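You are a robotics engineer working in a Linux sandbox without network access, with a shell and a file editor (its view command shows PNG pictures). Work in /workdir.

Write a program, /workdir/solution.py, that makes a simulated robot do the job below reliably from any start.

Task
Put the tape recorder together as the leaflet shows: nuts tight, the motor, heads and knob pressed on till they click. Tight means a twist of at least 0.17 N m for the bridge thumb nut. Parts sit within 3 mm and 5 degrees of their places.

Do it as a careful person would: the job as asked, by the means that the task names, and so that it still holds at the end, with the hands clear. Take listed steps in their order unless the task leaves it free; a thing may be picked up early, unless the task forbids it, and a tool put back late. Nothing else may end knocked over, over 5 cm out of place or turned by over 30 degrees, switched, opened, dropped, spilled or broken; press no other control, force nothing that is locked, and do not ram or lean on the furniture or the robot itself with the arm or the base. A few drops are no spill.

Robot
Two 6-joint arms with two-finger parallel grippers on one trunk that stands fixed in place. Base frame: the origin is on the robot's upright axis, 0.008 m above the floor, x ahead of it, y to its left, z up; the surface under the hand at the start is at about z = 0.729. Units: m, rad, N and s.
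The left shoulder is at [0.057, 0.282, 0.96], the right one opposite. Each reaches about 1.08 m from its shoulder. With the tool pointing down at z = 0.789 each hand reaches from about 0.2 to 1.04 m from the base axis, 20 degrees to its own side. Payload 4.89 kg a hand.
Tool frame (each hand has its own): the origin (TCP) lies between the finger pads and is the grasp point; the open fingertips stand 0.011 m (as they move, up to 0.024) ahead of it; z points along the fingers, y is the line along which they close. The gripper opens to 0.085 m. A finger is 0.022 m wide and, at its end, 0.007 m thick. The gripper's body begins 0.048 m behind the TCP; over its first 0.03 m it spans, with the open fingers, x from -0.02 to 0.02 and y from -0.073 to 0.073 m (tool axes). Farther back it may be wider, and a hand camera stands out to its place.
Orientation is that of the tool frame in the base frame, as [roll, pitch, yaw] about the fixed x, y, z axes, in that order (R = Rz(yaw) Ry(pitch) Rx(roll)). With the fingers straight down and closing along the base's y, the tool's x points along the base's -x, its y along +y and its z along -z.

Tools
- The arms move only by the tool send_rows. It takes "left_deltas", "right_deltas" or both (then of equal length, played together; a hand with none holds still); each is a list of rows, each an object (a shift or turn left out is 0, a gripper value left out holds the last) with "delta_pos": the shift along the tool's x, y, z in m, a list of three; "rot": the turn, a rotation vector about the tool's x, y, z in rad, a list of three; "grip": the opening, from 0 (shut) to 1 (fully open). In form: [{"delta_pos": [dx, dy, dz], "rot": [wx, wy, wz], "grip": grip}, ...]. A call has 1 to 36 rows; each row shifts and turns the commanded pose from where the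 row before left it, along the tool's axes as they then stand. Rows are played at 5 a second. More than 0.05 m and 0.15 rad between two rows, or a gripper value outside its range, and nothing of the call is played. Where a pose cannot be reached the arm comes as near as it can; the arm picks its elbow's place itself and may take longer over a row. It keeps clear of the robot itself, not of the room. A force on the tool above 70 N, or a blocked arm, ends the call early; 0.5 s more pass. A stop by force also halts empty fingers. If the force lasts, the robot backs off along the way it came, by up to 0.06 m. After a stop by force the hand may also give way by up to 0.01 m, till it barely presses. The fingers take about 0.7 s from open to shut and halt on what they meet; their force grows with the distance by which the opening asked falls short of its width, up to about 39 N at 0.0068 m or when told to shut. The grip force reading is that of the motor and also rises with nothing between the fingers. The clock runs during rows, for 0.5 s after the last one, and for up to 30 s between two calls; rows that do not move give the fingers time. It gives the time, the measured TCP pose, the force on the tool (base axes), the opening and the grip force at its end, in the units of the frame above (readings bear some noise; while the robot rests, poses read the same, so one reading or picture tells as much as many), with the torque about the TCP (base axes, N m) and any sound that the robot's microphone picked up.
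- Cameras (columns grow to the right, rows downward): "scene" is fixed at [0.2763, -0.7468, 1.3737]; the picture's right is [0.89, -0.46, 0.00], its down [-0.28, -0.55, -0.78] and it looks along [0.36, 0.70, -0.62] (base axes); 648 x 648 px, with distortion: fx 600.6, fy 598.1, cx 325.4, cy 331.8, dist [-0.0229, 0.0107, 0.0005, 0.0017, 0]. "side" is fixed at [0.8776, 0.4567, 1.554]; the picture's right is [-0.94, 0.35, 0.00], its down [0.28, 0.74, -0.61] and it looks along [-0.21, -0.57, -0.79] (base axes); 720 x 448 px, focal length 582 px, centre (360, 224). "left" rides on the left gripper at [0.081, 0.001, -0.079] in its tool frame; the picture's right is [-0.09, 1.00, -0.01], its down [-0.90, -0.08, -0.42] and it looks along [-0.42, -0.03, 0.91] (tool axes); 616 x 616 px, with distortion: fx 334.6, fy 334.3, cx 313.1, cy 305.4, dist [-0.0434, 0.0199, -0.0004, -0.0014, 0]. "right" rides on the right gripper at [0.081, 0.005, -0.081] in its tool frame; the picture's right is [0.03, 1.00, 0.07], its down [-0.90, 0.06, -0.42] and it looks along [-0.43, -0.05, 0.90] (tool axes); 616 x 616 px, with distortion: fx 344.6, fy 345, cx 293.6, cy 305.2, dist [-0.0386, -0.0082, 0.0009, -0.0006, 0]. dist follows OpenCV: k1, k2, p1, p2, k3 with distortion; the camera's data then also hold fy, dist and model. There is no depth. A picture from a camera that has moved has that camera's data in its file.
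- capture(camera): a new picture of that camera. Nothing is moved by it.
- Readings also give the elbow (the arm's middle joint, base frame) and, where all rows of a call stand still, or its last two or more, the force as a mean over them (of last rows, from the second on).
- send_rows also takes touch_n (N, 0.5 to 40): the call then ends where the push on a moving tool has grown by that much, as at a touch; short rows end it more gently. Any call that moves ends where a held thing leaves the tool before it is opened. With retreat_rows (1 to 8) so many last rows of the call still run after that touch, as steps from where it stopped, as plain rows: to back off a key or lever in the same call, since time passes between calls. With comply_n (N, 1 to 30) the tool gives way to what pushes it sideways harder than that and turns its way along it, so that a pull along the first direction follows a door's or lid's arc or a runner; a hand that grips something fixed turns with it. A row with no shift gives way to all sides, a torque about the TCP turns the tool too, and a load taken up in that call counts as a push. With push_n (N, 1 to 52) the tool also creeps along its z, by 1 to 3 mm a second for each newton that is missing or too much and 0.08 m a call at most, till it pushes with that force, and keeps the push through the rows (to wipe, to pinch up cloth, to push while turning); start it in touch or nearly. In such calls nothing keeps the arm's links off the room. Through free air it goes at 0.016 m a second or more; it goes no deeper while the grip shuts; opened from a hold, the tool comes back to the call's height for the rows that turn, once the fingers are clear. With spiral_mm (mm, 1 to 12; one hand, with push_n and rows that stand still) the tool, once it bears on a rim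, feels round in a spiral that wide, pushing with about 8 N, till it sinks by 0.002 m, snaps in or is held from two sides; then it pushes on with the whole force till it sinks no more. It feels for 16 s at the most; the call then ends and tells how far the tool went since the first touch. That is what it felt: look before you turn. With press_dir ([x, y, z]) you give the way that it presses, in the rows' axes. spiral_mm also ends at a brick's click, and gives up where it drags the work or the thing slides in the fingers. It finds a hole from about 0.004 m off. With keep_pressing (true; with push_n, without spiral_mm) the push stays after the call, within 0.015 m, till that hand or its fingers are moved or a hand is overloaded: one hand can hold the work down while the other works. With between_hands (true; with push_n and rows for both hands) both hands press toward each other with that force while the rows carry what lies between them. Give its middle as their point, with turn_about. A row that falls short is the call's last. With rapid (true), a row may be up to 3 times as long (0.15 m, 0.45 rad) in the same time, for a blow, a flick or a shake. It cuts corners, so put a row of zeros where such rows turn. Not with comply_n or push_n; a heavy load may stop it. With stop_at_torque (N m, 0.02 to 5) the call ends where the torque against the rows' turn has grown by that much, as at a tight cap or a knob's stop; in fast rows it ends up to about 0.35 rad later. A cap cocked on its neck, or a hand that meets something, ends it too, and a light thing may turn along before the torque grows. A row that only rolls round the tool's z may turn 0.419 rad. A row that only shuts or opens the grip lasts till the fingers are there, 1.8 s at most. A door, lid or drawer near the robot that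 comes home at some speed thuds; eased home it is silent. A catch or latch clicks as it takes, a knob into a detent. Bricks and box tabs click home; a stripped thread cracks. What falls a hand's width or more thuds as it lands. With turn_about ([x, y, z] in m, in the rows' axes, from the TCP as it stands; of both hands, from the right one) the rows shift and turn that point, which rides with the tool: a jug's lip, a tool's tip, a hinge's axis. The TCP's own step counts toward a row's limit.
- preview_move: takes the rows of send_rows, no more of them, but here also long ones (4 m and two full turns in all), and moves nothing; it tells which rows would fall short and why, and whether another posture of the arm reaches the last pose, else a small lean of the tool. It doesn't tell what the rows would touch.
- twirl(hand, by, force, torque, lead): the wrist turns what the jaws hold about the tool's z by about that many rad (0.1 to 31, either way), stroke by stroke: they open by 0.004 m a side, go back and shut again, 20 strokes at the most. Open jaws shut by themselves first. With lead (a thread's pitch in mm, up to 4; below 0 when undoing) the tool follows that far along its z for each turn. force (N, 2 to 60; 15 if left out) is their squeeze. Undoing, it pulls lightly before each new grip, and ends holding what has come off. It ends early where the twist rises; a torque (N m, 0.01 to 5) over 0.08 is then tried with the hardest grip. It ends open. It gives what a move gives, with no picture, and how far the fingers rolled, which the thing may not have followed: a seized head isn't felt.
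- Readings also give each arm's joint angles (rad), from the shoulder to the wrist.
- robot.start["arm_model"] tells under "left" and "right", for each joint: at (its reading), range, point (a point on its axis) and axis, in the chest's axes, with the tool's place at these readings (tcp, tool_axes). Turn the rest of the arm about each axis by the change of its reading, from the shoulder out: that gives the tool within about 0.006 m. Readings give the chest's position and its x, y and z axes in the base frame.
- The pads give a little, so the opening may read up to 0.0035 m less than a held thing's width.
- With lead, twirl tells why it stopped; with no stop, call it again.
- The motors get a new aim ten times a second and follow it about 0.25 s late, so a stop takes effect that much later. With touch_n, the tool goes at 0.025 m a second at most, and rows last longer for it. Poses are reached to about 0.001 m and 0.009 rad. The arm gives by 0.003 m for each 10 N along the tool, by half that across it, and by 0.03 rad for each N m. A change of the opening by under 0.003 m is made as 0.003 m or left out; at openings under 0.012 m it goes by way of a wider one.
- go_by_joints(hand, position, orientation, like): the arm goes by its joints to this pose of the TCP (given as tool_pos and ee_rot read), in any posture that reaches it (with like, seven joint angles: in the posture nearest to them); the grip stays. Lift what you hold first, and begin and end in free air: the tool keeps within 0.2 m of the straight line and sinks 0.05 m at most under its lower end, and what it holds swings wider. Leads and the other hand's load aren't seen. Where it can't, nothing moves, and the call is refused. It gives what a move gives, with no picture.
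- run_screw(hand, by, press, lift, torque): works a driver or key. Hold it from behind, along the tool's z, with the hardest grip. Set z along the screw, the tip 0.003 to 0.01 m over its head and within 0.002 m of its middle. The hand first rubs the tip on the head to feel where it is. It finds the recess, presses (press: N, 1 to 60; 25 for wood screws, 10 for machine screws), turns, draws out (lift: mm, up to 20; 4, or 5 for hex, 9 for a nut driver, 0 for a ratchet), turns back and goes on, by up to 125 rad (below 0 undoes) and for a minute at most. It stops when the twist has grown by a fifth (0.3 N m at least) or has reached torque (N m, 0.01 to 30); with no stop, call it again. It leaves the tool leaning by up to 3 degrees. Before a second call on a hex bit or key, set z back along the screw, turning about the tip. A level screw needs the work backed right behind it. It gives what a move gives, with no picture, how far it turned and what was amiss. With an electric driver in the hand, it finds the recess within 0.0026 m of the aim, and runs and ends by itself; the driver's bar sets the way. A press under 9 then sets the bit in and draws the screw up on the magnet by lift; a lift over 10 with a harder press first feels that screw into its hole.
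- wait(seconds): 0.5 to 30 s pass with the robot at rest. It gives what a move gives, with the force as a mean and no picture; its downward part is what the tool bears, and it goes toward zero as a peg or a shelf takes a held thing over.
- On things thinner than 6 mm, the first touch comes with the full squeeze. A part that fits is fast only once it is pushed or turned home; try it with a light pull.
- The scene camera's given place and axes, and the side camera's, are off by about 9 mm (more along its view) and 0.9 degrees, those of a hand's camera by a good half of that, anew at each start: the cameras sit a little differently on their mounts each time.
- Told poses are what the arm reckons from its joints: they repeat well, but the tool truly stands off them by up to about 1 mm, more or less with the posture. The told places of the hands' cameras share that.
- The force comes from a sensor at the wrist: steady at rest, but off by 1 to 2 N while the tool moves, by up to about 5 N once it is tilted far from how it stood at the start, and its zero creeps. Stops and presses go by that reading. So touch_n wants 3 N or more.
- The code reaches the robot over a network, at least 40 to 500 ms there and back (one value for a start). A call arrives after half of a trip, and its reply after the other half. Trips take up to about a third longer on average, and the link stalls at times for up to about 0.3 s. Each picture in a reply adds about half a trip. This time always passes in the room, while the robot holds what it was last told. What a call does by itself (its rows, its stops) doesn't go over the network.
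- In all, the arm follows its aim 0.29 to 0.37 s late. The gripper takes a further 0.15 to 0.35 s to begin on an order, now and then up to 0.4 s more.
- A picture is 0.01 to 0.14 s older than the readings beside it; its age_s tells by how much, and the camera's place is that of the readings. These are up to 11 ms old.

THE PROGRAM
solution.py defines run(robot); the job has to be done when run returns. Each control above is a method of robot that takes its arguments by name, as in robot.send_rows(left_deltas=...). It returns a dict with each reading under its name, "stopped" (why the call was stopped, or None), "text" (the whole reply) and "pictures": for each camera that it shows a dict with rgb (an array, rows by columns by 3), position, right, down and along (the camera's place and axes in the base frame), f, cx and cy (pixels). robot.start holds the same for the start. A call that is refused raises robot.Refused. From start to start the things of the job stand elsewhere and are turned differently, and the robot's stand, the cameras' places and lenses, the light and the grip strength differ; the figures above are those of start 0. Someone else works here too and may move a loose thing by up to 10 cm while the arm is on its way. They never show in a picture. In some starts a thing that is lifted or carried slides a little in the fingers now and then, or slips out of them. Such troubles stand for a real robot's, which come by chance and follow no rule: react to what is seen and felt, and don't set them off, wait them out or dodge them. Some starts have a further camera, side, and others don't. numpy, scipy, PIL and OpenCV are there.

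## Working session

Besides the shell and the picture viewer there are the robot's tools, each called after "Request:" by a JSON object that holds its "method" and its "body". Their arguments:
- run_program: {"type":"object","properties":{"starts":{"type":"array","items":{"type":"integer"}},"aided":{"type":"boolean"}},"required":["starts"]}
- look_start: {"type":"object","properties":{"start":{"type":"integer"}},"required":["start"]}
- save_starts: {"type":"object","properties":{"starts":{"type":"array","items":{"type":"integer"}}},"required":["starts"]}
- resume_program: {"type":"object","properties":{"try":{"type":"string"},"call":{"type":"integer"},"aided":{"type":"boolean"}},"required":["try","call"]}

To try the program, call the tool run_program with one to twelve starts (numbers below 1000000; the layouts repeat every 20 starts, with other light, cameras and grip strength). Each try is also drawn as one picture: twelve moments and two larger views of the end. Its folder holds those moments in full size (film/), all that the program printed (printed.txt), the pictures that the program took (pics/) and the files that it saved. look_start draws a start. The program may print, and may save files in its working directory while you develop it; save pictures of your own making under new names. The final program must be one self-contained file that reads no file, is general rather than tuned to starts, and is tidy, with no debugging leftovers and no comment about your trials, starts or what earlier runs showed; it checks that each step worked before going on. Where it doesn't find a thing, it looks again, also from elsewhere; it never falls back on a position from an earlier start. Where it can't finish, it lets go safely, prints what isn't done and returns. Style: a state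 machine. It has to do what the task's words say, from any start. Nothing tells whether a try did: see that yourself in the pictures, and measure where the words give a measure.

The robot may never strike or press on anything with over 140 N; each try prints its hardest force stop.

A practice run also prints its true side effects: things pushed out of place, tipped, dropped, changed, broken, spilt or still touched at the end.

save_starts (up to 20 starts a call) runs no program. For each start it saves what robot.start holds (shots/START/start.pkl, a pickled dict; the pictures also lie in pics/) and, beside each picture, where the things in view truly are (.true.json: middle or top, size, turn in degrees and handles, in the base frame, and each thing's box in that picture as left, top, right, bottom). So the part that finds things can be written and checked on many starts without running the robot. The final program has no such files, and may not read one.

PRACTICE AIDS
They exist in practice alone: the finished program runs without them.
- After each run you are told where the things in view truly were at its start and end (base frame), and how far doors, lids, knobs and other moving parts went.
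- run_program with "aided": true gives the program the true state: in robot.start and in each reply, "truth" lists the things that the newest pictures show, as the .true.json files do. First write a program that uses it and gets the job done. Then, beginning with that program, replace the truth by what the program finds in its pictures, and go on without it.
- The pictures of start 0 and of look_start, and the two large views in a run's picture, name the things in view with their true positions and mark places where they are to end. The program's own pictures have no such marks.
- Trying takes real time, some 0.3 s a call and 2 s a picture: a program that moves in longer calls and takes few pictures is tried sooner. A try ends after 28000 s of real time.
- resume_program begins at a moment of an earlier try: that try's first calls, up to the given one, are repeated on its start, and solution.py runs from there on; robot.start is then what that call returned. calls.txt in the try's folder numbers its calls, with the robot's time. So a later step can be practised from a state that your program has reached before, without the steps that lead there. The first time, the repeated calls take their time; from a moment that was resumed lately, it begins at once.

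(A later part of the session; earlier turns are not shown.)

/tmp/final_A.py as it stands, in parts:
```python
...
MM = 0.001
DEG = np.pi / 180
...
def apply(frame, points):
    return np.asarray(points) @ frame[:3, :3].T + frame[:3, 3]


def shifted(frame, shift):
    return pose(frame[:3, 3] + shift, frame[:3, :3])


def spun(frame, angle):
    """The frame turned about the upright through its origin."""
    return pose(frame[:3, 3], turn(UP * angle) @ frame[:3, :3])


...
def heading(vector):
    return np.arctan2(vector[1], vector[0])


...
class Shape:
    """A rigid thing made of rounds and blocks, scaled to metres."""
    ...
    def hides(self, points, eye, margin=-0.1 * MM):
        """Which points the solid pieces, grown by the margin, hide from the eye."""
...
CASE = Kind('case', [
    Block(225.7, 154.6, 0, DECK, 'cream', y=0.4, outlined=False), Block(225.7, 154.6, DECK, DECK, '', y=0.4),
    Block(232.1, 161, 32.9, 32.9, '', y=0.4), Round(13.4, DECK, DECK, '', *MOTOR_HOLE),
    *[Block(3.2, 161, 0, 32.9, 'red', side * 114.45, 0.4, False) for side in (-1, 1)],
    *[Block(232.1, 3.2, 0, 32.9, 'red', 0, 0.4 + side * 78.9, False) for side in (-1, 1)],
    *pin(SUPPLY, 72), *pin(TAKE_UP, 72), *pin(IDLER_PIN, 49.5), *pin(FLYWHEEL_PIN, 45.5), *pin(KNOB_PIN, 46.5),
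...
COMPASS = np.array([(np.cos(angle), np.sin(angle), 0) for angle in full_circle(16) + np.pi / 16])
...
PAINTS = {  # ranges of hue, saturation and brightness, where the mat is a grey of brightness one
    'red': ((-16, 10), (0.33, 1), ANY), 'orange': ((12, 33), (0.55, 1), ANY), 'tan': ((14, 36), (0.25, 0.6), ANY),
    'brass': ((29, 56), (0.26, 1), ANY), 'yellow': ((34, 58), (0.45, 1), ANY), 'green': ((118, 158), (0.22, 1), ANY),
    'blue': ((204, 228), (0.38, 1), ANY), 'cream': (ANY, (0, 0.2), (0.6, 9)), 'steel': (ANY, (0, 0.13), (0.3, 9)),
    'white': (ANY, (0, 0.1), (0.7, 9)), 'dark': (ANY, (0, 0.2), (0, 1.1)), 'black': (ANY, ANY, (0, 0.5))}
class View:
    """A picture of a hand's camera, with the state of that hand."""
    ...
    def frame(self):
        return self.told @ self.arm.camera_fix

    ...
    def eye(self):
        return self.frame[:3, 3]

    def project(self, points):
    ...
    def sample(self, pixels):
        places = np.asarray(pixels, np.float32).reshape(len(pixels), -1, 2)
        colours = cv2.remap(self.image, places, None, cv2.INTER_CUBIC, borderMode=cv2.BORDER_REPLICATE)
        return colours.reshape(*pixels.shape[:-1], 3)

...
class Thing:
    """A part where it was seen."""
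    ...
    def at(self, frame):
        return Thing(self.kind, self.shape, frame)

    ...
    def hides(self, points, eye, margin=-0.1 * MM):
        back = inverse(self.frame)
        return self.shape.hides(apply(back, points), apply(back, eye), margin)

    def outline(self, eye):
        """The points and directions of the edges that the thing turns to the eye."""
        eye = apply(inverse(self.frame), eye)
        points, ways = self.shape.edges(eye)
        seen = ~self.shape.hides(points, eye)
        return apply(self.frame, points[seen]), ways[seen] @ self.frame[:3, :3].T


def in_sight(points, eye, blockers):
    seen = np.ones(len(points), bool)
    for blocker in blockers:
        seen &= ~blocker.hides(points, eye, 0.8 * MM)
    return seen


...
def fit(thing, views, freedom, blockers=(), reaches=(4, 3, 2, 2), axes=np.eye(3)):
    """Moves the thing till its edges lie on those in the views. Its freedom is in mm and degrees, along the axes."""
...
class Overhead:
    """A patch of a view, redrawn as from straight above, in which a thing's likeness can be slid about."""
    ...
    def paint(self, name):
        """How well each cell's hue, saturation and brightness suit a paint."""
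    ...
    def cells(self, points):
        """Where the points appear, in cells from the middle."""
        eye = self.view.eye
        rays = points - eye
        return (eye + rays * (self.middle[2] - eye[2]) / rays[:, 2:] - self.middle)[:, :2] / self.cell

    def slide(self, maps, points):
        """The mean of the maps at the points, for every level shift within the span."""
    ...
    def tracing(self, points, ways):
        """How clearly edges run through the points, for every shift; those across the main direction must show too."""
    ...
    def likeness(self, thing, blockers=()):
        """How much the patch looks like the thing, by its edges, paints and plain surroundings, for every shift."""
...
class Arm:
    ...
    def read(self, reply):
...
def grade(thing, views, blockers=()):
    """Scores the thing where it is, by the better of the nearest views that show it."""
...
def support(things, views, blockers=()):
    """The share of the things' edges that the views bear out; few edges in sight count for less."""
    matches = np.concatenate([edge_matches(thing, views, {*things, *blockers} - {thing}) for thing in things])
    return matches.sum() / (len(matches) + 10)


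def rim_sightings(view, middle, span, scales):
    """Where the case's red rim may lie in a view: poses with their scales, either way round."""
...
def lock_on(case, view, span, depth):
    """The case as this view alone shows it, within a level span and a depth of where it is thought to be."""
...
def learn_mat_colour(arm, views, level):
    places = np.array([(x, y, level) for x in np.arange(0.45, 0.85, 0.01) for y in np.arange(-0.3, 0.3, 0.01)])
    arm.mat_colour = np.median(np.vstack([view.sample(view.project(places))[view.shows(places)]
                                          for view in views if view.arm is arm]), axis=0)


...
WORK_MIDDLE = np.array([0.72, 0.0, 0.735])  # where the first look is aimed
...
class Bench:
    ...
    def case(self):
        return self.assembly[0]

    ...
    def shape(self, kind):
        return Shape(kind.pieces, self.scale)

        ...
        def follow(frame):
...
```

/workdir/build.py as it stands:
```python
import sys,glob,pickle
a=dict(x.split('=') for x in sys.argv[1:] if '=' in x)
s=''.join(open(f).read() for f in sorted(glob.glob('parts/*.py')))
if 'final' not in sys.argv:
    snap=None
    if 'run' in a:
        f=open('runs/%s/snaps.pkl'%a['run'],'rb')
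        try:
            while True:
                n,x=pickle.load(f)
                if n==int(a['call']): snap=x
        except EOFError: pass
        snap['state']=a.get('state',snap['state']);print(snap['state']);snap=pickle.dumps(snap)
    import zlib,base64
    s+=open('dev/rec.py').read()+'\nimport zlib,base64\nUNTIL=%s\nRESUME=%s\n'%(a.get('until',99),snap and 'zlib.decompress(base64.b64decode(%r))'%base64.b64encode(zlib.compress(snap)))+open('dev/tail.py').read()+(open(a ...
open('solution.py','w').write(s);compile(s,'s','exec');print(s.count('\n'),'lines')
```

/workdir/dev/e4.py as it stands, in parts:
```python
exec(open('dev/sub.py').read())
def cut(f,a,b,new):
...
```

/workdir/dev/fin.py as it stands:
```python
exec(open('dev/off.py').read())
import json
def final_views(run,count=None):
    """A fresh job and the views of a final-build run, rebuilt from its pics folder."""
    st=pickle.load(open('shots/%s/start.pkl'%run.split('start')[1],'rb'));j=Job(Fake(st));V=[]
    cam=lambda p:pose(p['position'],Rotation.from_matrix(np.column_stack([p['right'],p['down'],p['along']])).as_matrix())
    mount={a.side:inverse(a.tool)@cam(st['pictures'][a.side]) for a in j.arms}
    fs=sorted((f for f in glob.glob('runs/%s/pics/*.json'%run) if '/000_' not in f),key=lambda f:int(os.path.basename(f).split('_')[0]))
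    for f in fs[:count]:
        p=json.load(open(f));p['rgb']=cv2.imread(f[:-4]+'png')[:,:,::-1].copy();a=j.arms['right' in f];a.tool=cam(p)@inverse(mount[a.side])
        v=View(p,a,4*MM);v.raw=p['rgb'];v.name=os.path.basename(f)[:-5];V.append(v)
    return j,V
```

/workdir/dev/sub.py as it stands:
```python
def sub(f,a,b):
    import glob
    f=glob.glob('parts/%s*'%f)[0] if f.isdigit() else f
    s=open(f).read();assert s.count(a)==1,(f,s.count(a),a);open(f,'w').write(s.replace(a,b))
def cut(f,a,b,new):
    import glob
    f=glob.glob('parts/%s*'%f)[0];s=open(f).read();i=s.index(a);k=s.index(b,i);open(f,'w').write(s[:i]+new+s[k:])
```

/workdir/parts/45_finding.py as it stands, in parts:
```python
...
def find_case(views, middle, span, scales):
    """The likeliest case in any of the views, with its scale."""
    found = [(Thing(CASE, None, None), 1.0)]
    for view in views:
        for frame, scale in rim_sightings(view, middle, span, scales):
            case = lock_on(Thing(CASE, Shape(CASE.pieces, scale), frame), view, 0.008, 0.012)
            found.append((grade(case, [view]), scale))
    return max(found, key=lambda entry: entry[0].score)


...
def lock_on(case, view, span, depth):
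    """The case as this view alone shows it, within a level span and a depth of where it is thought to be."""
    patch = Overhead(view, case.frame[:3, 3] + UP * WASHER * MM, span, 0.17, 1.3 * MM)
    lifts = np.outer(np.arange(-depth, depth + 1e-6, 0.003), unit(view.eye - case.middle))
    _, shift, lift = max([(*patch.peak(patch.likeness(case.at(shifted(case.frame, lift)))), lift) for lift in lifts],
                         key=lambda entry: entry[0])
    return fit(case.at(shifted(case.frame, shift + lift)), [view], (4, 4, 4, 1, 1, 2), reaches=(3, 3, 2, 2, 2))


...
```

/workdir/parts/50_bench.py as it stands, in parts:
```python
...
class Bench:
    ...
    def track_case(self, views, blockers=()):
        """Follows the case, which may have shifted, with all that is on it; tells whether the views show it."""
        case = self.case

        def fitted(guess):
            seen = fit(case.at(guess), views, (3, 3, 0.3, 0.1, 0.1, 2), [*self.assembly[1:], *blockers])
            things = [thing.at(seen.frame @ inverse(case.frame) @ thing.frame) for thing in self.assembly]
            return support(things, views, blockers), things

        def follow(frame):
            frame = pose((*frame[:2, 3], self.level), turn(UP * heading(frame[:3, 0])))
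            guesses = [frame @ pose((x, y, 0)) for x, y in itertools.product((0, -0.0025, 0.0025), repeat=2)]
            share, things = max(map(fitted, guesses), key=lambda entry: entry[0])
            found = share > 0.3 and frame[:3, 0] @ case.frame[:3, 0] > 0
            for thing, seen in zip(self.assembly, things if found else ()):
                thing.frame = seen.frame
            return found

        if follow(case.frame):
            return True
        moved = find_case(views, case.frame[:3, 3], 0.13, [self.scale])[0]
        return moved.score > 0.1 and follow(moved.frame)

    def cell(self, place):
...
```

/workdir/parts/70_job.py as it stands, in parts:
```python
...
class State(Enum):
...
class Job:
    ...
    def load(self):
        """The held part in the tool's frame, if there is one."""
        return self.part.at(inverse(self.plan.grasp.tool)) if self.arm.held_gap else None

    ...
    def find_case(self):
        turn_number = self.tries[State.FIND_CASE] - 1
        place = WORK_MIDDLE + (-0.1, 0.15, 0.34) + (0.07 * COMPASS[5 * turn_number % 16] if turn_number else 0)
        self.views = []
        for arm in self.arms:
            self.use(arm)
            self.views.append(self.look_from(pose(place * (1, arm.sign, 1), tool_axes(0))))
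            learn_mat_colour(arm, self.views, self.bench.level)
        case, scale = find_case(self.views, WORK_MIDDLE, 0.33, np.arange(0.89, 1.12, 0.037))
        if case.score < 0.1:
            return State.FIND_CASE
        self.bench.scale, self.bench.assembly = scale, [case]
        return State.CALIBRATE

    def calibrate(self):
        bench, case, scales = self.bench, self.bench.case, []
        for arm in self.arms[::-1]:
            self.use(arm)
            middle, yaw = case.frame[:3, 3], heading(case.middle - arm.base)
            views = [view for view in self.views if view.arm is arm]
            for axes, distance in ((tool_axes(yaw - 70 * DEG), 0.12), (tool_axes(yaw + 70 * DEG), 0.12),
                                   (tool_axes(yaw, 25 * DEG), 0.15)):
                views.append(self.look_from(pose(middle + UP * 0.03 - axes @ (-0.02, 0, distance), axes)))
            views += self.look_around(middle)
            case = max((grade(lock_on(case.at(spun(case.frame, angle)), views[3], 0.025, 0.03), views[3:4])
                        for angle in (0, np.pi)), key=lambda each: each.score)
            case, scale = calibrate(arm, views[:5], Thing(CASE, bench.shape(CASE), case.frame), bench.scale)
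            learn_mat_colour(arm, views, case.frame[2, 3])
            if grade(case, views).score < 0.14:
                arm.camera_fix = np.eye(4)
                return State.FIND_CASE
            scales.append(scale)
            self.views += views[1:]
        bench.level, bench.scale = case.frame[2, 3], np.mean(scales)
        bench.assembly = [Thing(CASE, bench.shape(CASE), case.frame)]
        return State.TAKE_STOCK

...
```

View /workdir/v/a.png

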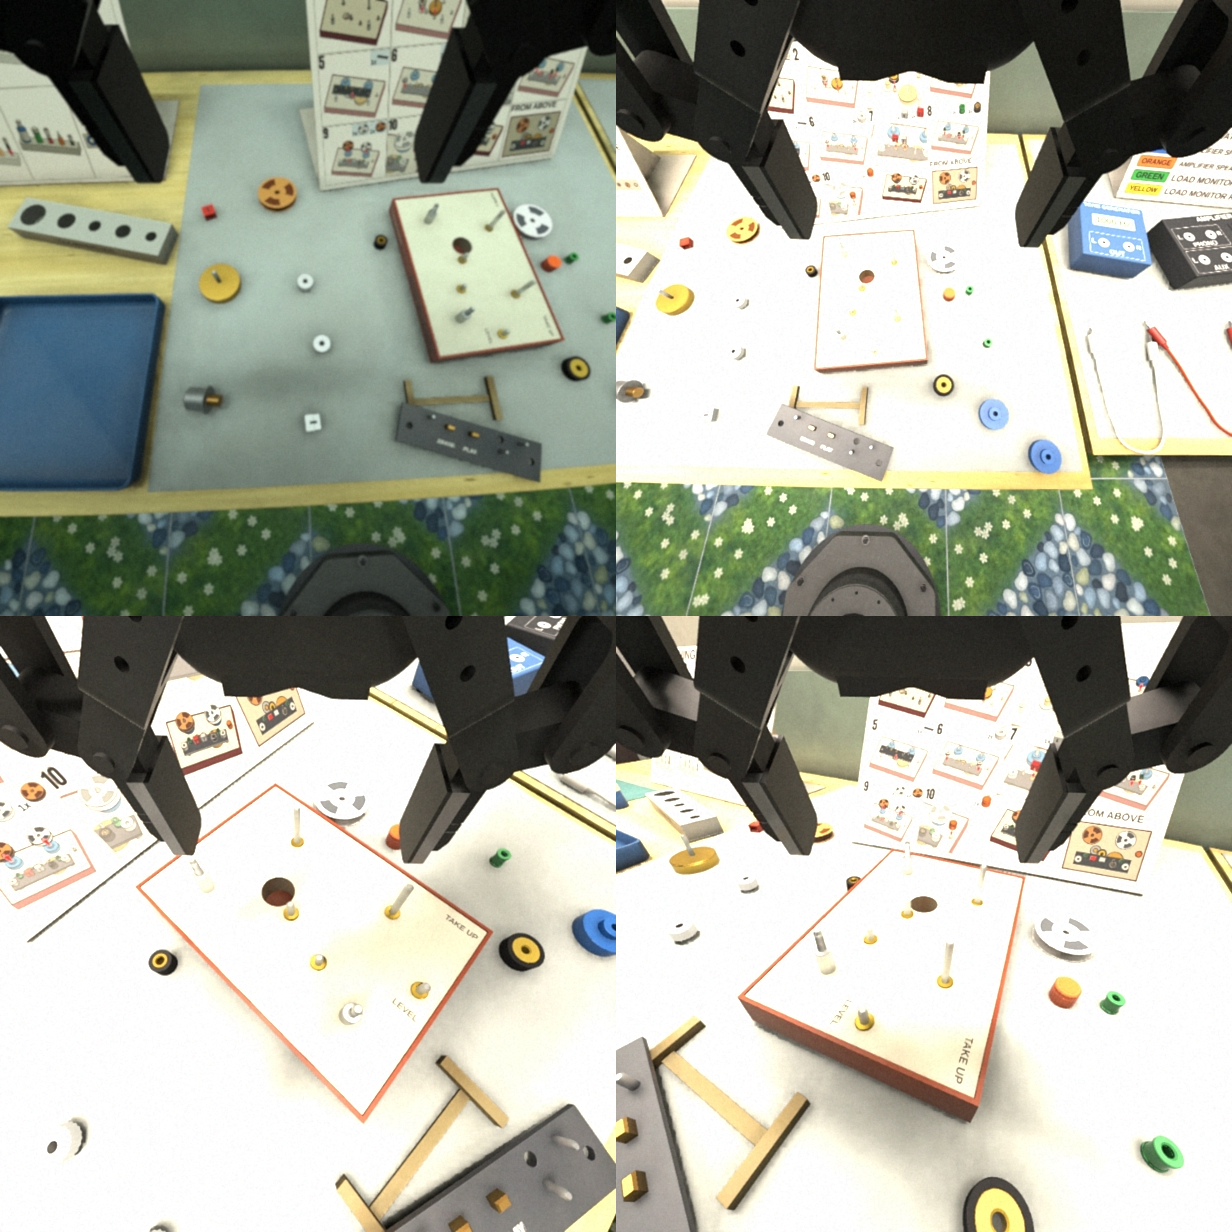

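Request:
{"method": "save_starts", "body": {"starts": [2000,2001,2002,2003,2004,2005,2006,2007,2008,2009,2010,2011,2012,2013,2014,2015,2016,2017,2018,2019]}}

```text
shots/2000: start.pkl, pics/000_scene.true.json, pics/000_right.true.json, pics/000_left.true.json, pics/000_side.true.json
shots/2001: start.pkl, pics/000_scene.true.json, pics/000_right.true.json, pics/000_left.true.json, pics/000_side.true.json
shots/2002: start.pkl, pics/000_scene.true.json, pics/000_right.true.json, pics/000_left.true.json, pics/000_side.true.json
shots/2003: start.pkl, pics/000_scene.true.json, pics/000_right.true.json, pics/000_left.true.json, pics/000_side.true.json
shots/2004: start.pkl, pics/000_scene.true.json, pics/000_right.true.json, pics/000_left.true.json, pics/000_side.true.json
shots/2005: start.pkl, pics/000_scene.true.json, pics/000_right.true.json, pics/000_left.true.json, pics/000_side.true.json
shots/2006: start.pkl, pics/000_scene.true.json, pics/000_right.true.json, pics/000_left.true.json, pics/000_side.true.json
shots/2007: start.pkl, pics/000_scene.true.json, pics/000_right.true.json, pics/000_left.true.json, pics/000_side.true.json
shots/2008: start.pkl, pics/000_scene.true.json, pics/000_right.true.json, pics/000_left.true.json, pics/000_side.true.json
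shots/2009: start.pkl, pics/000_scene.true.json, pics/000_right.true.json, pics/000_left.true.json, pics/000_side.true.json
shots/2010: start.pkl, pics/000_scene.true.json, pics/000_right.true.json, pics/000_left.true.json, pics/000_side.true.json
shots/2011: start.pkl, pics/000_scene.true.json, pics/000_right.true.json, pics/000_left.true.json, pics/000_side.true.json
shots/2012: start.pkl, pics/000_scene.true.json, pics/000_right.true.json, pics/000_left.true.json, pics/000_side.true.json
shots/2013: start.pkl, pics/000_scene.true.json, pics/000_right.true.json, pics/000_left.true.json, pics/000_side.true.json
shots/2014: start.pkl, pics/000_scene.true.json, pics/000_right.true.json, pics/000_left.true.json, pics/000_side.true.json
shots/2015: start.pkl, pics/000_scene.true.json, pics/000_right.true.json, pics/000_left.true.json, pics/000_side.true.json
shots/2016: start.pkl, pics/000_scene.true.json, pics/000_right.true.json, pics/000_left.true.json, pics/000_side.true.json
shots/2017: start.pkl, pics/000_scene.true.json, pics/000_right.true.json, pics/000_left.true.json, pics/000_side.true.json
shots/2018: start.pkl, pics/000_scene.true.json, pics/000_right.true.json, pics/000_left.true.json, pics/000_side.true.json
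shots/2019: start.pkl, pics/000_scene.true.json, pics/000_right.true.json, pics/000_left.true.json, pics/000_side.true.json
```

Request:
{"method": "save_starts", "body": {"starts": [2020,2021,2022,2023,2024,2025,2026,2027,2028,2029,2030,2031,2032,2033,2034,2035,2036,2037,2038,2039]}}

```text
shots/2020: start.pkl, pics/000_scene.true.json, pics/000_right.true.json, pics/000_left.true.json, pics/000_side.true.json
shots/2021: start.pkl, pics/000_scene.true.json, pics/000_right.true.json, pics/000_left.true.json, pics/000_side.true.json
shots/2022: start.pkl, pics/000_scene.true.json, pics/000_right.true.json, pics/000_left.true.json, pics/000_side.true.json
shots/2023: start.pkl, pics/000_scene.true.json, pics/000_right.true.json, pics/000_left.true.json, pics/000_side.true.json
shots/2024: start.pkl, pics/000_scene.true.json, pics/000_right.true.json, pics/000_left.true.json, pics/000_side.true.json
shots/2025: start.pkl, pics/000_scene.true.json, pics/000_right.true.json, pics/000_left.true.json, pics/000_side.true.json
shots/2026: start.pkl, pics/000_scene.true.json, pics/000_right.true.json, pics/000_left.true.json, pics/000_side.true.json
shots/2027: start.pkl, pics/000_scene.true.json, pics/000_right.true.json, pics/000_left.true.json, pics/000_side.true.json
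shots/2028: start.pkl, pics/000_scene.true.json, pics/000_right.true.json, pics/000_left.true.json, pics/000_side.true.json
shots/2029: start.pkl, pics/000_scene.true.json, pics/000_right.true.json, pics/000_left.true.json, pics/000_side.true.json
shots/2030: start.pkl, pics/000_scene.true.json, pics/000_right.true.json, pics/000_left.true.json, pics/000_side.true.json
shots/2031: start.pkl, pics/000_scene.true.json, pics/000_right.true.json, pics/000_left.true.json, pics/000_side.true.json
shots/2032: start.pkl, pics/000_scene.true.json, pics/000_right.true.json, pics/000_left.true.json, pics/000_side.true.json
shots/2033: start.pkl, pics/000_scene.true.json, pics/000_right.true.json, pics/000_left.true.json, pics/000_side.true.json
shots/2034: start.pkl, pics/000_scene.true.json, pics/000_right.true.json, pics/000_left.true.json, pics/000_side.true.json
shots/2035: start.pkl, pics/000_scene.true.json, pics/000_right.true.json, pics/000_left.true.json, pics/000_side.true.json
shots/2036: start.pkl, pics/000_scene.true.json, pics/000_right.true.json, pics/000_left.true.json, pics/000_side.true.json
shots/2037: start.pkl, pics/000_scene.true.json, pics/000_right.true.json, pics/000_left.true.json, pics/000_side.true.json
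shots/2038: start.pkl, pics/000_scene.true.json, pics/000_right.true.json, pics/000_left.true.json, pics/000_side.true.json
shots/2039: start.pkl, pics/000_scene.true.json, pics/000_right.true.json, pics/000_left.true.json, pics/000_side.true.json
```

Request:
{"method": "save_starts", "body": {"starts": [2040,2041,2042,2043,2044,2045,2046,2047,2048,2049,2050,2051,2052,2053,2054,2055,2056,2057,2058,2059]}}

```text
shots/2040: start.pkl, pics/000_scene.true.json, pics/000_right.true.json, pics/000_left.true.json, pics/000_side.true.json
shots/2041: start.pkl, pics/000_scene.true.json, pics/000_right.true.json, pics/000_left.true.json, pics/000_side.true.json
shots/2042: start.pkl, pics/000_scene.true.json, pics/000_right.true.json, pics/000_left.true.json, pics/000_side.true.json
shots/2043: start.pkl, pics/000_scene.true.json, pics/000_right.true.json, pics/000_left.true.json, pics/000_side.true.json
shots/2044: start.pkl, pics/000_scene.true.json, pics/000_right.true.json, pics/000_left.true.json, pics/000_side.true.json
shots/2045: start.pkl, pics/000_scene.true.json, pics/000_right.true.json, pics/000_left.true.json, pics/000_side.true.json
shots/2046: start.pkl, pics/000_scene.true.json, pics/000_right.true.json, pics/000_left.true.json, pics/000_side.true.json
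shots/2047: start.pkl, pics/000_scene.true.json, pics/000_right.true.json, pics/000_left.true.json, pics/000_side.true.json
shots/2048: start.pkl, pics/000_scene.true.json, pics/000_right.true.json, pics/000_left.true.json, pics/000_side.true.json
shots/2049: start.pkl, pics/000_scene.true.json, pics/000_right.true.json, pics/000_left.true.json, pics/000_side.true.json
shots/2050: start.pkl, pics/000_scene.true.json, pics/000_right.true.json, pics/000_left.true.json, pics/000_side.true.json
shots/2051: start.pkl, pics/000_scene.true.json, pics/000_right.true.json, pics/000_left.true.json, pics/000_side.true.json
shots/2052: start.pkl, pics/000_scene.true.json, pics/000_right.true.json, pics/000_left.true.json, pics/000_side.true.json
shots/2053: start.pkl, pics/000_scene.true.json, pics/000_right.true.json, pics/000_left.true.json, pics/000_side.true.json
shots/2054: start.pkl, pics/000_scene.true.json, pics/000_right.true.json, pics/000_left.true.json, pics/000_side.true.json
shots/2055: start.pkl, pics/000_scene.true.json, pics/000_right.true.json, pics/000_left.true.json, pics/000_side.true.json
shots/2056: start.pkl, pics/000_scene.true.json, pics/000_right.true.json, pics/000_left.true.json, pics/000_side.true.json
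shots/2057: start.pkl, pics/000_scene.true.json, pics/000_right.true.json, pics/000_left.true.json, pics/000_side.true.json
shots/2058: start.pkl, pics/000_scene.true.json, pics/000_right.true.json, pics/000_left.true.json, pics/000_side.true.json
shots/2059: start.pkl, pics/000_scene.true.json, pics/000_right.true.json, pics/000_left.true.json, pics/000_side.true.json
```

Request:
{"method": "save_starts", "body": {"starts": [2060,2061,2062,2063,2064,2065,2066,2067,2068,2069,2070,2071,2072,2073,2074,2075,2076,2077,2078,2079]}}

```text
shots/2060: start.pkl, pics/000_scene.true.json, pics/000_right.true.json, pics/000_left.true.json, pics/000_side.true.json
shots/2061: start.pkl, pics/000_scene.true.json, pics/000_right.true.json, pics/000_left.true.json, pics/000_side.true.json
shots/2062: start.pkl, pics/000_scene.true.json, pics/000_right.true.json, pics/000_left.true.json, pics/000_side.true.json
shots/2063: start.pkl, pics/000_scene.true.json, pics/000_right.true.json, pics/000_left.true.json, pics/000_side.true.json
shots/2064: start.pkl, pics/000_scene.true.json, pics/000_right.true.json, pics/000_left.true.json, pics/000_side.true.json
shots/2065: start.pkl, pics/000_scene.true.json, pics/000_right.true.json, pics/000_left.true.json, pics/000_side.true.json
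shots/2066: start.pkl, pics/000_scene.true.json, pics/000_right.true.json, pics/000_left.true.json, pics/000_side.true.json
shots/2067: start.pkl, pics/000_scene.true.json, pics/000_right.true.json, pics/000_left.true.json, pics/000_side.true.json
shots/2068: start.pkl, pics/000_scene.true.json, pics/000_right.true.json, pics/000_left.true.json, pics/000_side.true.json
shots/2069: start.pkl, pics/000_scene.true.json, pics/000_right.true.json, pics/000_left.true.json, pics/000_side.true.json
shots/2070: start.pkl, pics/000_scene.true.json, pics/000_right.true.json, pics/000_left.true.json, pics/000_side.true.json
shots/2071: start.pkl, pics/000_scene.true.json, pics/000_right.true.json, pics/000_left.true.json, pics/000_side.true.json
shots/2072: start.pkl, pics/000_scene.true.json, pics/000_right.true.json, pics/000_left.true.json, pics/000_side.true.json
shots/2073: start.pkl, pics/000_scene.true.json, pics/000_right.true.json, pics/000_left.true.json, pics/000_side.true.json
shots/2074: start.pkl, pics/000_scene.true.json, pics/000_right.true.json, pics/000_left.true.json, pics/000_side.true.json
shots/2075: start.pkl, pics/000_scene.true.json, pics/000_right.true.json, pics/000_left.true.json, pics/000_side.true.json
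shots/2076: start.pkl, pics/000_scene.true.json, pics/000_right.true.json, pics/000_left.true.json, pics/000_side.true.json
shots/2077: start.pkl, pics/000_scene.true.json, pics/000_right.true.json, pics/000_left.true.json, pics/000_side.true.json
shots/2078: start.pkl, pics/000_scene.true.json, pics/000_right.true.json, pics/000_left.true.json, pics/000_side.true.json
shots/2079: start.pkl, pics/000_scene.true.json, pics/000_right.true.json, pics/000_left.true.json, pics/000_side.true.json
```

Request:
{"method": "save_starts", "body": {"starts": [2080,2081,2082,2083,2084,2085,2086,2087,2088,2089,2090,2091,2092,2093,2094,2095,2096,2097,2098,2099]}}

```text
shots/2080: start.pkl, pics/000_scene.true.json, pics/000_right.true.json, pics/000_left.true.json, pics/000_side.true.json
shots/2081: start.pkl, pics/000_scene.true.json, pics/000_right.true.json, pics/000_left.true.json, pics/000_side.true.json
shots/2082: start.pkl, pics/000_scene.true.json, pics/000_right.true.json, pics/000_left.true.json, pics/000_side.true.json
shots/2083: start.pkl, pics/000_scene.true.json, pics/000_right.true.json, pics/000_left.true.json, pics/000_side.true.json
shots/2084: start.pkl, pics/000_scene.true.json, pics/000_right.true.json, pics/000_left.true.json, pics/000_side.true.json
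shots/2085: start.pkl, pics/000_scene.true.json, pics/000_right.true.json, pics/000_left.true.json, pics/000_side.true.json
shots/2086: start.pkl, pics/000_scene.true.json, pics/000_right.true.json, pics/000_left.true.json, pics/000_side.true.json
shots/2087: start.pkl, pics/000_scene.true.json, pics/000_right.true.json, pics/000_left.true.json, pics/000_side.true.json
shots/2088: start.pkl, pics/000_scene.true.json, pics/000_right.true.json, pics/000_left.true.json, pics/000_side.true.json
shots/2089: start.pkl, pics/000_scene.true.json, pics/000_right.true.json, pics/000_left.true.json, pics/000_side.true.json
shots/2090: start.pkl, pics/000_scene.true.json, pics/000_right.true.json, pics/000_left.true.json, pics/000_side.true.json
shots/2091: start.pkl, pics/000_scene.true.json, pics/000_right.true.json, pics/000_left.true.json, pics/000_side.true.json
shots/2092: start.pkl, pics/000_scene.true.json, pics/000_right.true.json, pics/000_left.true.json, pics/000_side.true.json
shots/2093: start.pkl, pics/000_scene.true.json, pics/000_right.true.json, pics/000_left.true.json, pics/000_side.true.json
shots/2094: start.pkl, pics/000_scene.true.json, pics/000_right.true.json, pics/000_left.true.json, pics/000_side.true.json
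shots/2095: start.pkl, pics/000_scene.true.json, pics/000_right.true.json, pics/000_left.true.json, pics/000_side.true.json
shots/2096: start.pkl, pics/000_scene.true.json, pics/000_right.true.json, pics/000_left.true.json, pics/000_side.true.json
shots/2097: start.pkl, pics/000_scene.true.json, pics/000_right.true.json, pics/000_left.true.json, pics/000_side.true.json
shots/2098: start.pkl, pics/000_scene.true.json, pics/000_right.true.json, pics/000_left.true.json, pics/000_side.true.json
shots/2099: start.pkl, pics/000_scene.true.json, pics/000_right.true.json, pics/000_left.true.json, pics/000_side.true.json
```

```bash
cd /workdir && cat > dev/ex.py <<'EOF'
exec(open('dev/fin.py').read())
class A: tool=np.eye(4);gap=.085;camera_fix=np.eye(4)
def stats(folder,case):
    out={}
    for side in('left','right'):
        p=json.load(open(folder+'/000_%s.json'%side));p['rgb']=cv2.imread(folder+'/000_%s.png'%side)[:,:,::-1].copy();v=View(p,A,0)
        P=np.array([(x,y,case[2]-.036) for x in np.arange(-.2,.1,.01)+case[0] for y in np.arange(-.3,.3,.01)+case[1]]);px=v.project(P);ok=((px>6)&(px<(608,360))).all(1)
        c=np.percentile(v.sample(px[ok]),55,axis=0) if ok.sum()>20 else np.full(3,np.nan)
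        out[side]=(c,p['f'],np.mean(p['rgb']),(p['rgb'].min(2)>250).mean())
    return out
CASES={}
for n in range(2000,2020):
    for c in('scene','side','left','right'):
        try: T=json.load(open('shots/%d/pics/000_%s.true.json'%(n,c)))
        except FileNotFoundError: continue
        T=T if isinstance(T,list) else T.get('things')
        for t in T:
            if 'case' in t['name']: CASES[n%20]=t['centre']
R={}
for f in sorted(glob.glob('shots/*/pics'))+sorted(glob.glob('runs/0[12][2389]_start*/pics')):
    n=int(f.split('/')[1].split('start')[-1])
    if n not in R: R[n]=stats(f,CASES[n%20])
pickle.dump(R,open('/tmp/ex.pkl','wb'))
L=[(np.mean(c),n,s,c,f,m,w) for n,r in R.items() for s,(c,f,m,w) in r.items() if np.isfinite(c[0])];L.sort(key=lambda x:-x[0])
print(len(L),np.percentile([x[0] for x in L],[0,2,10,25,50,75,90,95,98,100]).round(),np.percentile([x[4] for x in L],[0,5,50,95,100]))
for x in L[:16]+L[-6:]: print(x[1],x[2],x[3].round(),'f',x[4],'mean %.0f white %.2f'%x[5:])
EOF
python dev/ex.py
```

```text
346 [ 95. 118. 129. 143. 160. 179. 196. 205. 224. 254.] [257.9 271.1 310.1 350.1 368.7]
1013 right [254. 254. 254.] f 279.7 mean 148 white 0.20
2073 right [220. 247. 254.] f 320.7 mean 153 white 0.04
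108 right [242. 243. 231.] f 284.7 mean 138 white 0.03
2073 left [215. 237. 239.] f 317.1 mean 149 white 0.03
2089 left [219. 233. 228.] f 332.9 mean 136 white 0.00
2054 left [215. 229. 234.] f 311.6 mean 126 white 0.02
2045 right [200. 224. 250.] f 291.4 mean 113 white 0.01
3 right [214. 227. 228.] f 329.0 mean 157 white 0.03
2046 right [216. 213. 237.] f 316.9 mean 136 white 0.03
2050 right [215. 220. 228.] f 341.5 mean 134 white 0.01
27 right [229. 219. 204.] f 301.6 mean 120 white 0.00
2064 left [227. 216. 209.] f 324.7 mean 139 white 0.00
1020 left [218. 230. 202.] f 265.8 mean 123 white 0.00
2041 left [199. 208. 227.] f 292.5 mean 146 white 0.06
2013 right [209. 215. 206.] f 297.0 mean 131 white 0.00
2071 left [203. 209. 215.] f 358.9 mean 153 white 0.08
2077 left [111. 123. 119.] f 319.3 mean 98 white 0.00
2095 left [104. 109. 109.] f 356.1 mean 93 white 0.00
2015 left [111. 102. 105.] f 295.0 mean 87 white 0.00
19 left [104. 110. 103.] f 340.4 mean 98 white 0.00
2021 left [109. 106. 102.] f 343.4 mean 92 white 0.00
2001 left [ 90.  93. 104.] f 321.6 mean 77 white 0.00
```

```bash
cd /workdir && cat > /tmp/t2.py <<'EOF'
exec(open('dev/fin.py').read())
def parts_of(thing,view,blockers=()):
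    cell=np.clip(np.linalg.norm(view.eye-thing.middle)/330,.6*MM,1.2*MM);s=Overhead(view,thing.middle,1.2*MM,thing.shape.extent+.015,cell)
    i=np.unravel_index(s.likeness(thing,blockers).argmax(),(2*s.span+1,)*2);eye=view.eye;p,w=thing.outline(eye);seen=in_sight(p,eye,blockers);o={'edge':s.tracing(p[seen],w[seen])[i]}
    spots=apply(thing.frame,thing.shape.spots);seen=~thing.hides(spots,eye)&in_sight(spots,eye,blockers)
    for name in PAINTS.keys()&set(thing.shape.paints[seen]): o[name]=s.slide(itertools.repeat(s.paint(name)),spots[seen&(thing.shape.paints==name)])[i]
    o['plain']=s.slide(itertools.repeat(s.plain),p[(s.cells(p)@COMPASS[:,:2].T).argmax(axis=0)]+COMPASS*6*s.cell)[i]
    return ' '.join('%s %.2f'%x for x in sorted(o.items()))
def calib(run):
    j,V=final_views(run,16)
    for a in j.arms: learn_mat_colour(a,V[:2],j.bench.level)
    case,scale=find_case(V[:2],WORK_MIDDLE,.33,np.arange(.89,1.12,.037));views=V[1:9];arm=j.arms[1]
    case=max([grade(lock_on(case.at(spun(case.frame,angle)),views[3],.025,.03),views[3:4]) for angle in(0,np.pi)],key=lambda c:c.score)
    case,scale=calibrate(arm,views[:5],Thing(CASE,Shape(CASE.pieces,scale),case.frame),scale);learn_mat_colour(arm,views,case.frame[2,3]);return j,views,case,scale
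if __name__=='__main__':
  for run in('028_start1013','028_start1014'):
    j,views,case,scale=calib(run);print(run,grade(case,views).score,'support',support([case],views[1:4]),[int(v.raw.mean()) for v in views])
    for v in views[:5]: print('  ',parts_of(case,v))
EOF
python /tmp/t2.py; python - <<'EOF'
import glob,cv2,numpy as np,pickle
R=pickle.load(open('/tmp/ex.pkl','rb'));L=[]
for n in range(2000,2100):
    for s in('left','right'):
        im=cv2.imread('/workdir/shots/%d/pics/000_%s.png'%(n,s)).astype(np.float32);g=im.mean(2)
        noise=np.median(np.abs(g-cv2.blur(g,(5,5)))[(cv2.blur(g,(9,9))>100)&(np.hypot(*np.gradient(cv2.GaussianBlur(g,(0,0),3)))<.4)])
        a,b=(np.hypot(*np.gradient(cv2.GaussianBlur(g,(0,0),k))) for k in(.5,2.5));m=b>np.percentile(b,99.5);sharp=np.median(cv2.dilate(a,np.ones((3,3)))[m]/b[m])
        c=R[n][s][0];L.append((n,s[0],noise,sharp,c[0]/c[2],c[1]/np.sqrt(c[0]*c[2]),R[n][s][1]))
for k,name in enumerate(('noise','sharp','warm','green','f'),2):
    L.sort(key=lambda x:x[k]);print(name,'median %.2f'%L[100][k],*['%d%s %.2f'%(*x[:2],x[k]) for x in L[:4]+L[-4:]],sep=' | ')
EOF
```

```text
028_start1013 0.0879768431186676 support 0.6571963365112647 [166, 194, 186, 190, 156, 151, 181, 183]
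   cream 1.00 edge 0.30 plain 0.70 red 0.00
   cream 1.00 edge 0.51 plain 0.88 red 0.13
   cream 1.00 edge 0.47 plain 0.75 red 0.08
   cream 1.00 edge 0.40 plain 0.72 red 0.03
   cream 0.60 edge 0.31 plain 0.59 red 0.12
028_start1014 0.35790054003397626 support 0.6882915111404938 [100, 129, 116, 127, 119, 104, 108, 110]
   cream 1.00 edge 0.48 plain 0.90 red 0.37
   cream 1.00 edge 0.58 plain 0.86 red 0.91
   cream 1.00 edge 0.56 plain 0.73 red 0.65
   cream 1.00 edge 0.53 plain 0.82 red 0.52
   cream 0.70 edge 0.37 plain 0.78 red 0.51
noise | median 0.84 | 2041l 0.40 | 2082l 0.41 | 2033r 0.43 | 2082r 0.43 | 2045l 1.49 | 2039r 1.51 | 2062r 1.52 | 2014l 1.56
sharp | median 2.98 | 2031l 2.13 | 2039r 2.21 | 2047r 2.22 | 2050l 2.26 | 2016l 3.73 | 2053l 3.74 | 2002l 3.78 | 2010l 3.82
warm | median 0.98 | 2043l 0.79 | 2077r 0.79 | 2045r 0.80 | 2012l 0.81 | 2048r 1.13 | 2078r 1.14 | 2005r 1.21 | 2083r 1.23
green | median 1.02 | 2098r 0.91 | 2015r 0.92 | 2046r 0.94 | 2030l 0.94 | 2042r 1.10 | 2019r 1.10 | 2086r 1.10 | 2033r 1.11
f | median 309.50 | 2083l 257.90 | 2017r 259.80 | 2037r 261.20 | 2096l 265.30 | 2084l 359.50 | 2016r 359.70 | 2059r 363.50 | 2040r 365.30
```

```bash
cd /workdir && sed -n '1,/^if __name__/p' /tmp/t2.py | head -n -1 > dev/sc.py && cat > /tmp/t3.py <<'EOF'
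exec(open('dev/sc.py').read())
for n in range(1012,1024):
    j,views,case,scale=calib('028_start%d'%n);a=(grade(case,views).score,support([case],views[1:4]))
    both=[lock_on(case.at(spun(case.frame,angle)),views[3],.025,.03) for angle in(0,np.pi)];g=[(grade(c,views[3:4]).score,support([c],views[3:4])) for c in both]
    j.arms[1].camera_fix=np.eye(4);bad,s=calibrate(j.arms[1],views[:5],case.at(spun(case.frame,np.pi)),scale)
    print(n,'right %.2f %.2f'%a,'flipped %.2f %.2f'%(grade(bad,views).score,support([bad],views[1:4])),'choice',np.round(g,2).tolist())
EOF
python /tmp/t3.py
```

```text
1012 right 0.12 0.28 flipped 0.34 0.73 choice [[0.08, 0.3], [0.23, 0.71]]
1013 right 0.09 0.66 flipped 0.03 0.20 choice [[0.06, 0.58], [0.02, 0.26]]
1014 right 0.36 0.69 flipped 0.12 0.24 choice [[0.27, 0.65], [0.08, 0.23]]
1015 right 0.36 0.78 flipped 0.13 0.27 choice [[0.26, 0.77], [0.09, 0.32]]
1016 right 0.41 0.76 flipped 0.11 0.25 choice [[0.37, 0.76], [0.12, 0.32]]
1017 right 0.38 0.78 flipped 0.11 0.21 choice [[0.36, 0.78], [0.12, 0.31]]
1018 right 0.38 0.76 flipped 0.12 0.27 choice [[0.27, 0.74], [0.07, 0.29]]
1019 right 0.40 0.75 flipped 0.12 0.28 choice [[0.26, 0.75], [0.08, 0.28]]
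1020 right 0.34 0.75 flipped 0.10 0.27 choice [[0.28, 0.74], [0.06, 0.28]]
1021 right 0.34 0.70 flipped 0.13 0.23 choice [[0.24, 0.68], [0.1, 0.25]]
1022 right 0.47 0.76 flipped 0.16 0.27 choice [[0.38, 0.77], [0.12, 0.3]]
1023 right 0.33 0.75 flipped 0.13 0.31 choice [[0.24, 0.74], [0.09, 0.32]]
```

```bash
cd /workdir && python - <<'EOF'
exec(open('dev/sub.py').read())
sub('45','''    found = [(Thing(CASE, None, None), 1.0)]
    for view in views:
        for frame, scale in rim_sightings(view, middle, span, scales):
            case = lock_on(Thing(CASE, Shape(CASE.pieces, scale), frame), view, 0.008, 0.012)
            found.append((grade(case, [view]), scale))
    return max(found, key=lambda entry: entry[0].score)
''','''    found = [(lock_on(Thing(CASE, Shape(CASE.pieces, scale), frame), view, 0.008, 0.012), scale)
             for view in views for frame, scale in rim_sightings(view, middle, span, scales)]
    return max(found, key=lambda entry: entry[0].score, default=(None, 1.0))
''')
sub('45','"""The likeliest case in any of the views, with its scale."""','"""The likeliest case in any of the views, if there is one, with its scale."""')
sub('45','''    return fit(case.at(shifted(case.frame, shift + lift)), [view], (4, 4, 4, 1, 1, 2), reaches=(3, 3, 2, 2, 2))
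''','''    seen = fit(case.at(shifted(case.frame, shift + lift)), [view], (4, 4, 4, 1, 1, 2), reaches=(3, 3, 2, 2, 2))
    return replace(seen, score=support([seen], [view]))
''')
sub('70','''        if case.score < 0.1:
            return State.FIND_CASE''','''        if not case or case.score < 0.2:
            return State.FIND_CASE''')
sub('70','''            case = max((grade(lock_on(case.at(spun(case.frame, angle)), views[3], 0.025, 0.03), views[3:4])
                        for angle in (0, np.pi)), key=lambda each: each.score)
''','''            case = max((lock_on(case.at(spun(case.frame, angle)), view, 0.025, 0.03)
                        for angle in (0, np.pi) for view in views[1:4]), key=lambda each: each.score)
''')
sub('70','if grade(case, views).score < 0.14:','if support([case], views[1:4]) < 0.42:')
sub('50','''            found = share > 0.3 and frame[:3, 0] @ case.frame[:3, 0] > 0
            for thing, seen in zip(self.assembly, things if found else ()):
                thing.frame = seen.frame
            return found
''','''            for thing, seen in zip(self.assembly, things if share > 0.3 else ()):
                thing.frame = seen.frame
            return share > 0.3
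''')
sub('50','''        return moved.score > 0.1 and follow(moved.frame)
''','''        return bool(moved) and follow(spun(moved.frame, np.pi * (moved.frame[:3, 0] @ case.frame[:3, 0] < 0)))
''')
EOF
cat > /tmp/t4.py <<'EOF'
exec(open('dev/fin.py').read())
for n in sys.argv[1:]:
    j,V=final_views('028_start'+n,16);t=time.process_time()
    for a in j.arms: learn_mat_colour(a,V[:2],j.bench.level)
    one=[find_case([v],WORK_MIDDLE,.33,np.arange(.89,1.12,.037)) for v in V[:2]];case,scale=max([x for x in one if x[0]],key=lambda x:x[0].score);views=V[1:9];arm=j.arms[1]
    cs=[lock_on(case.at(spun(case.frame,angle)),v,.025,.03) for angle in(0,np.pi) for v in views[1:4]];case=max(cs,key=lambda c:c.score)
    case,s2=calibrate(arm,views[:5],Thing(CASE,Shape(CASE.pieces,scale),case.frame),scale)
    print(n,[c and '%.2f y%d s%.2f'%(c.score,heading(c.frame[:3,0])/DEG,s) for c,s in one],np.round([c.score for c in cs],2),'%.2f'%support([case],views[1:4]),'y%d s%.3f'%(heading(case.frame[:3,0])/DEG,s2),'%ds'%(time.process_time()-t))
EOF
python /tmp/t4.py 1012 1013 1014 1015 1016 1017 > /tmp/o1 & python /tmp/t4.py 1018 1019 1020 1021 1022 1023; wait; cat /tmp/o1
```

```text
1018 ['0.66 y-113 s0.93', '0.64 y-113 s0.93'] [0.8 0.8 0.7 0.3 0.3 0.3] 0.76 y-113 s0.926 4s
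1019 ['0.73 y-85 s1.04', '0.66 y-85 s1.04'] [0.8 0.7 0.8 0.3 0.3 0.3] 0.75 y-85 s1.027 4s
1020 ['0.70 y-93 s0.93', '0.63 y-92 s0.89'] [0.8 0.7 0.7 0.2 0.3 0.3] 0.75 y-93 s0.925 4s
1021 ['0.69 y-77 s0.96', '0.13 y13 s0.89'] [0.7 0.7 0.5 0.2 0.3 0.2] 0.70 y-76 s0.967 4s
1022 ['0.70 y-74 s0.96', '0.58 y-74 s0.96'] [0.8 0.7 0.8 0.3 0.3 0.3] 0.76 y-74 s0.959 4s
1023 ['0.71 y-87 s1.04', '0.65 y-87 s1.08'] [0.7 0.7 0.7 0.3 0.3 0.3] 0.76 y-87 s1.041 4s
1012 ['0.70 y-99 s1.04', '0.62 y-98 s1.08'] [0.7 0.4 0.4 0.3 0.2 0.3] 0.73 y-98 s1.026 4s
1013 ['0.59 y-173 s1.00', None] [0.6 0.7 0.6 0.2 0.2 0.3] 0.66 y-172 s0.984 4s
1014 ['0.69 y-21 s1.00', '0.59 y-20 s1.00'] [0.7 0.6 0.4 0.2 0.2 0.2] 0.69 y-20 s0.983 4s
1015 ['0.66 y-87 s1.04', '0.73 y-87 s1.08'] [0.8 0.7 0.8 0.2 0.3 0.3] 0.78 y-87 s1.029 4s
1016 ['0.65 y-85 s0.96', '0.63 y-84 s0.93'] [0.6 0.5 0.8 0.2 0.2 0.3] 0.76 y-84 s0.959 4s
1017 ['0.71 y-86 s1.11', '0.70 y-86 s1.08'] [0.8 0.8 0.8 0.3 0.3 0.3] 0.78 y-85 s1.070 4s
```

```bash
cd /workdir && python build.py; df -h /workdir | tail -1
```

```text
2176 lines
/dev/vda        252G   15G   68G  18% /
```

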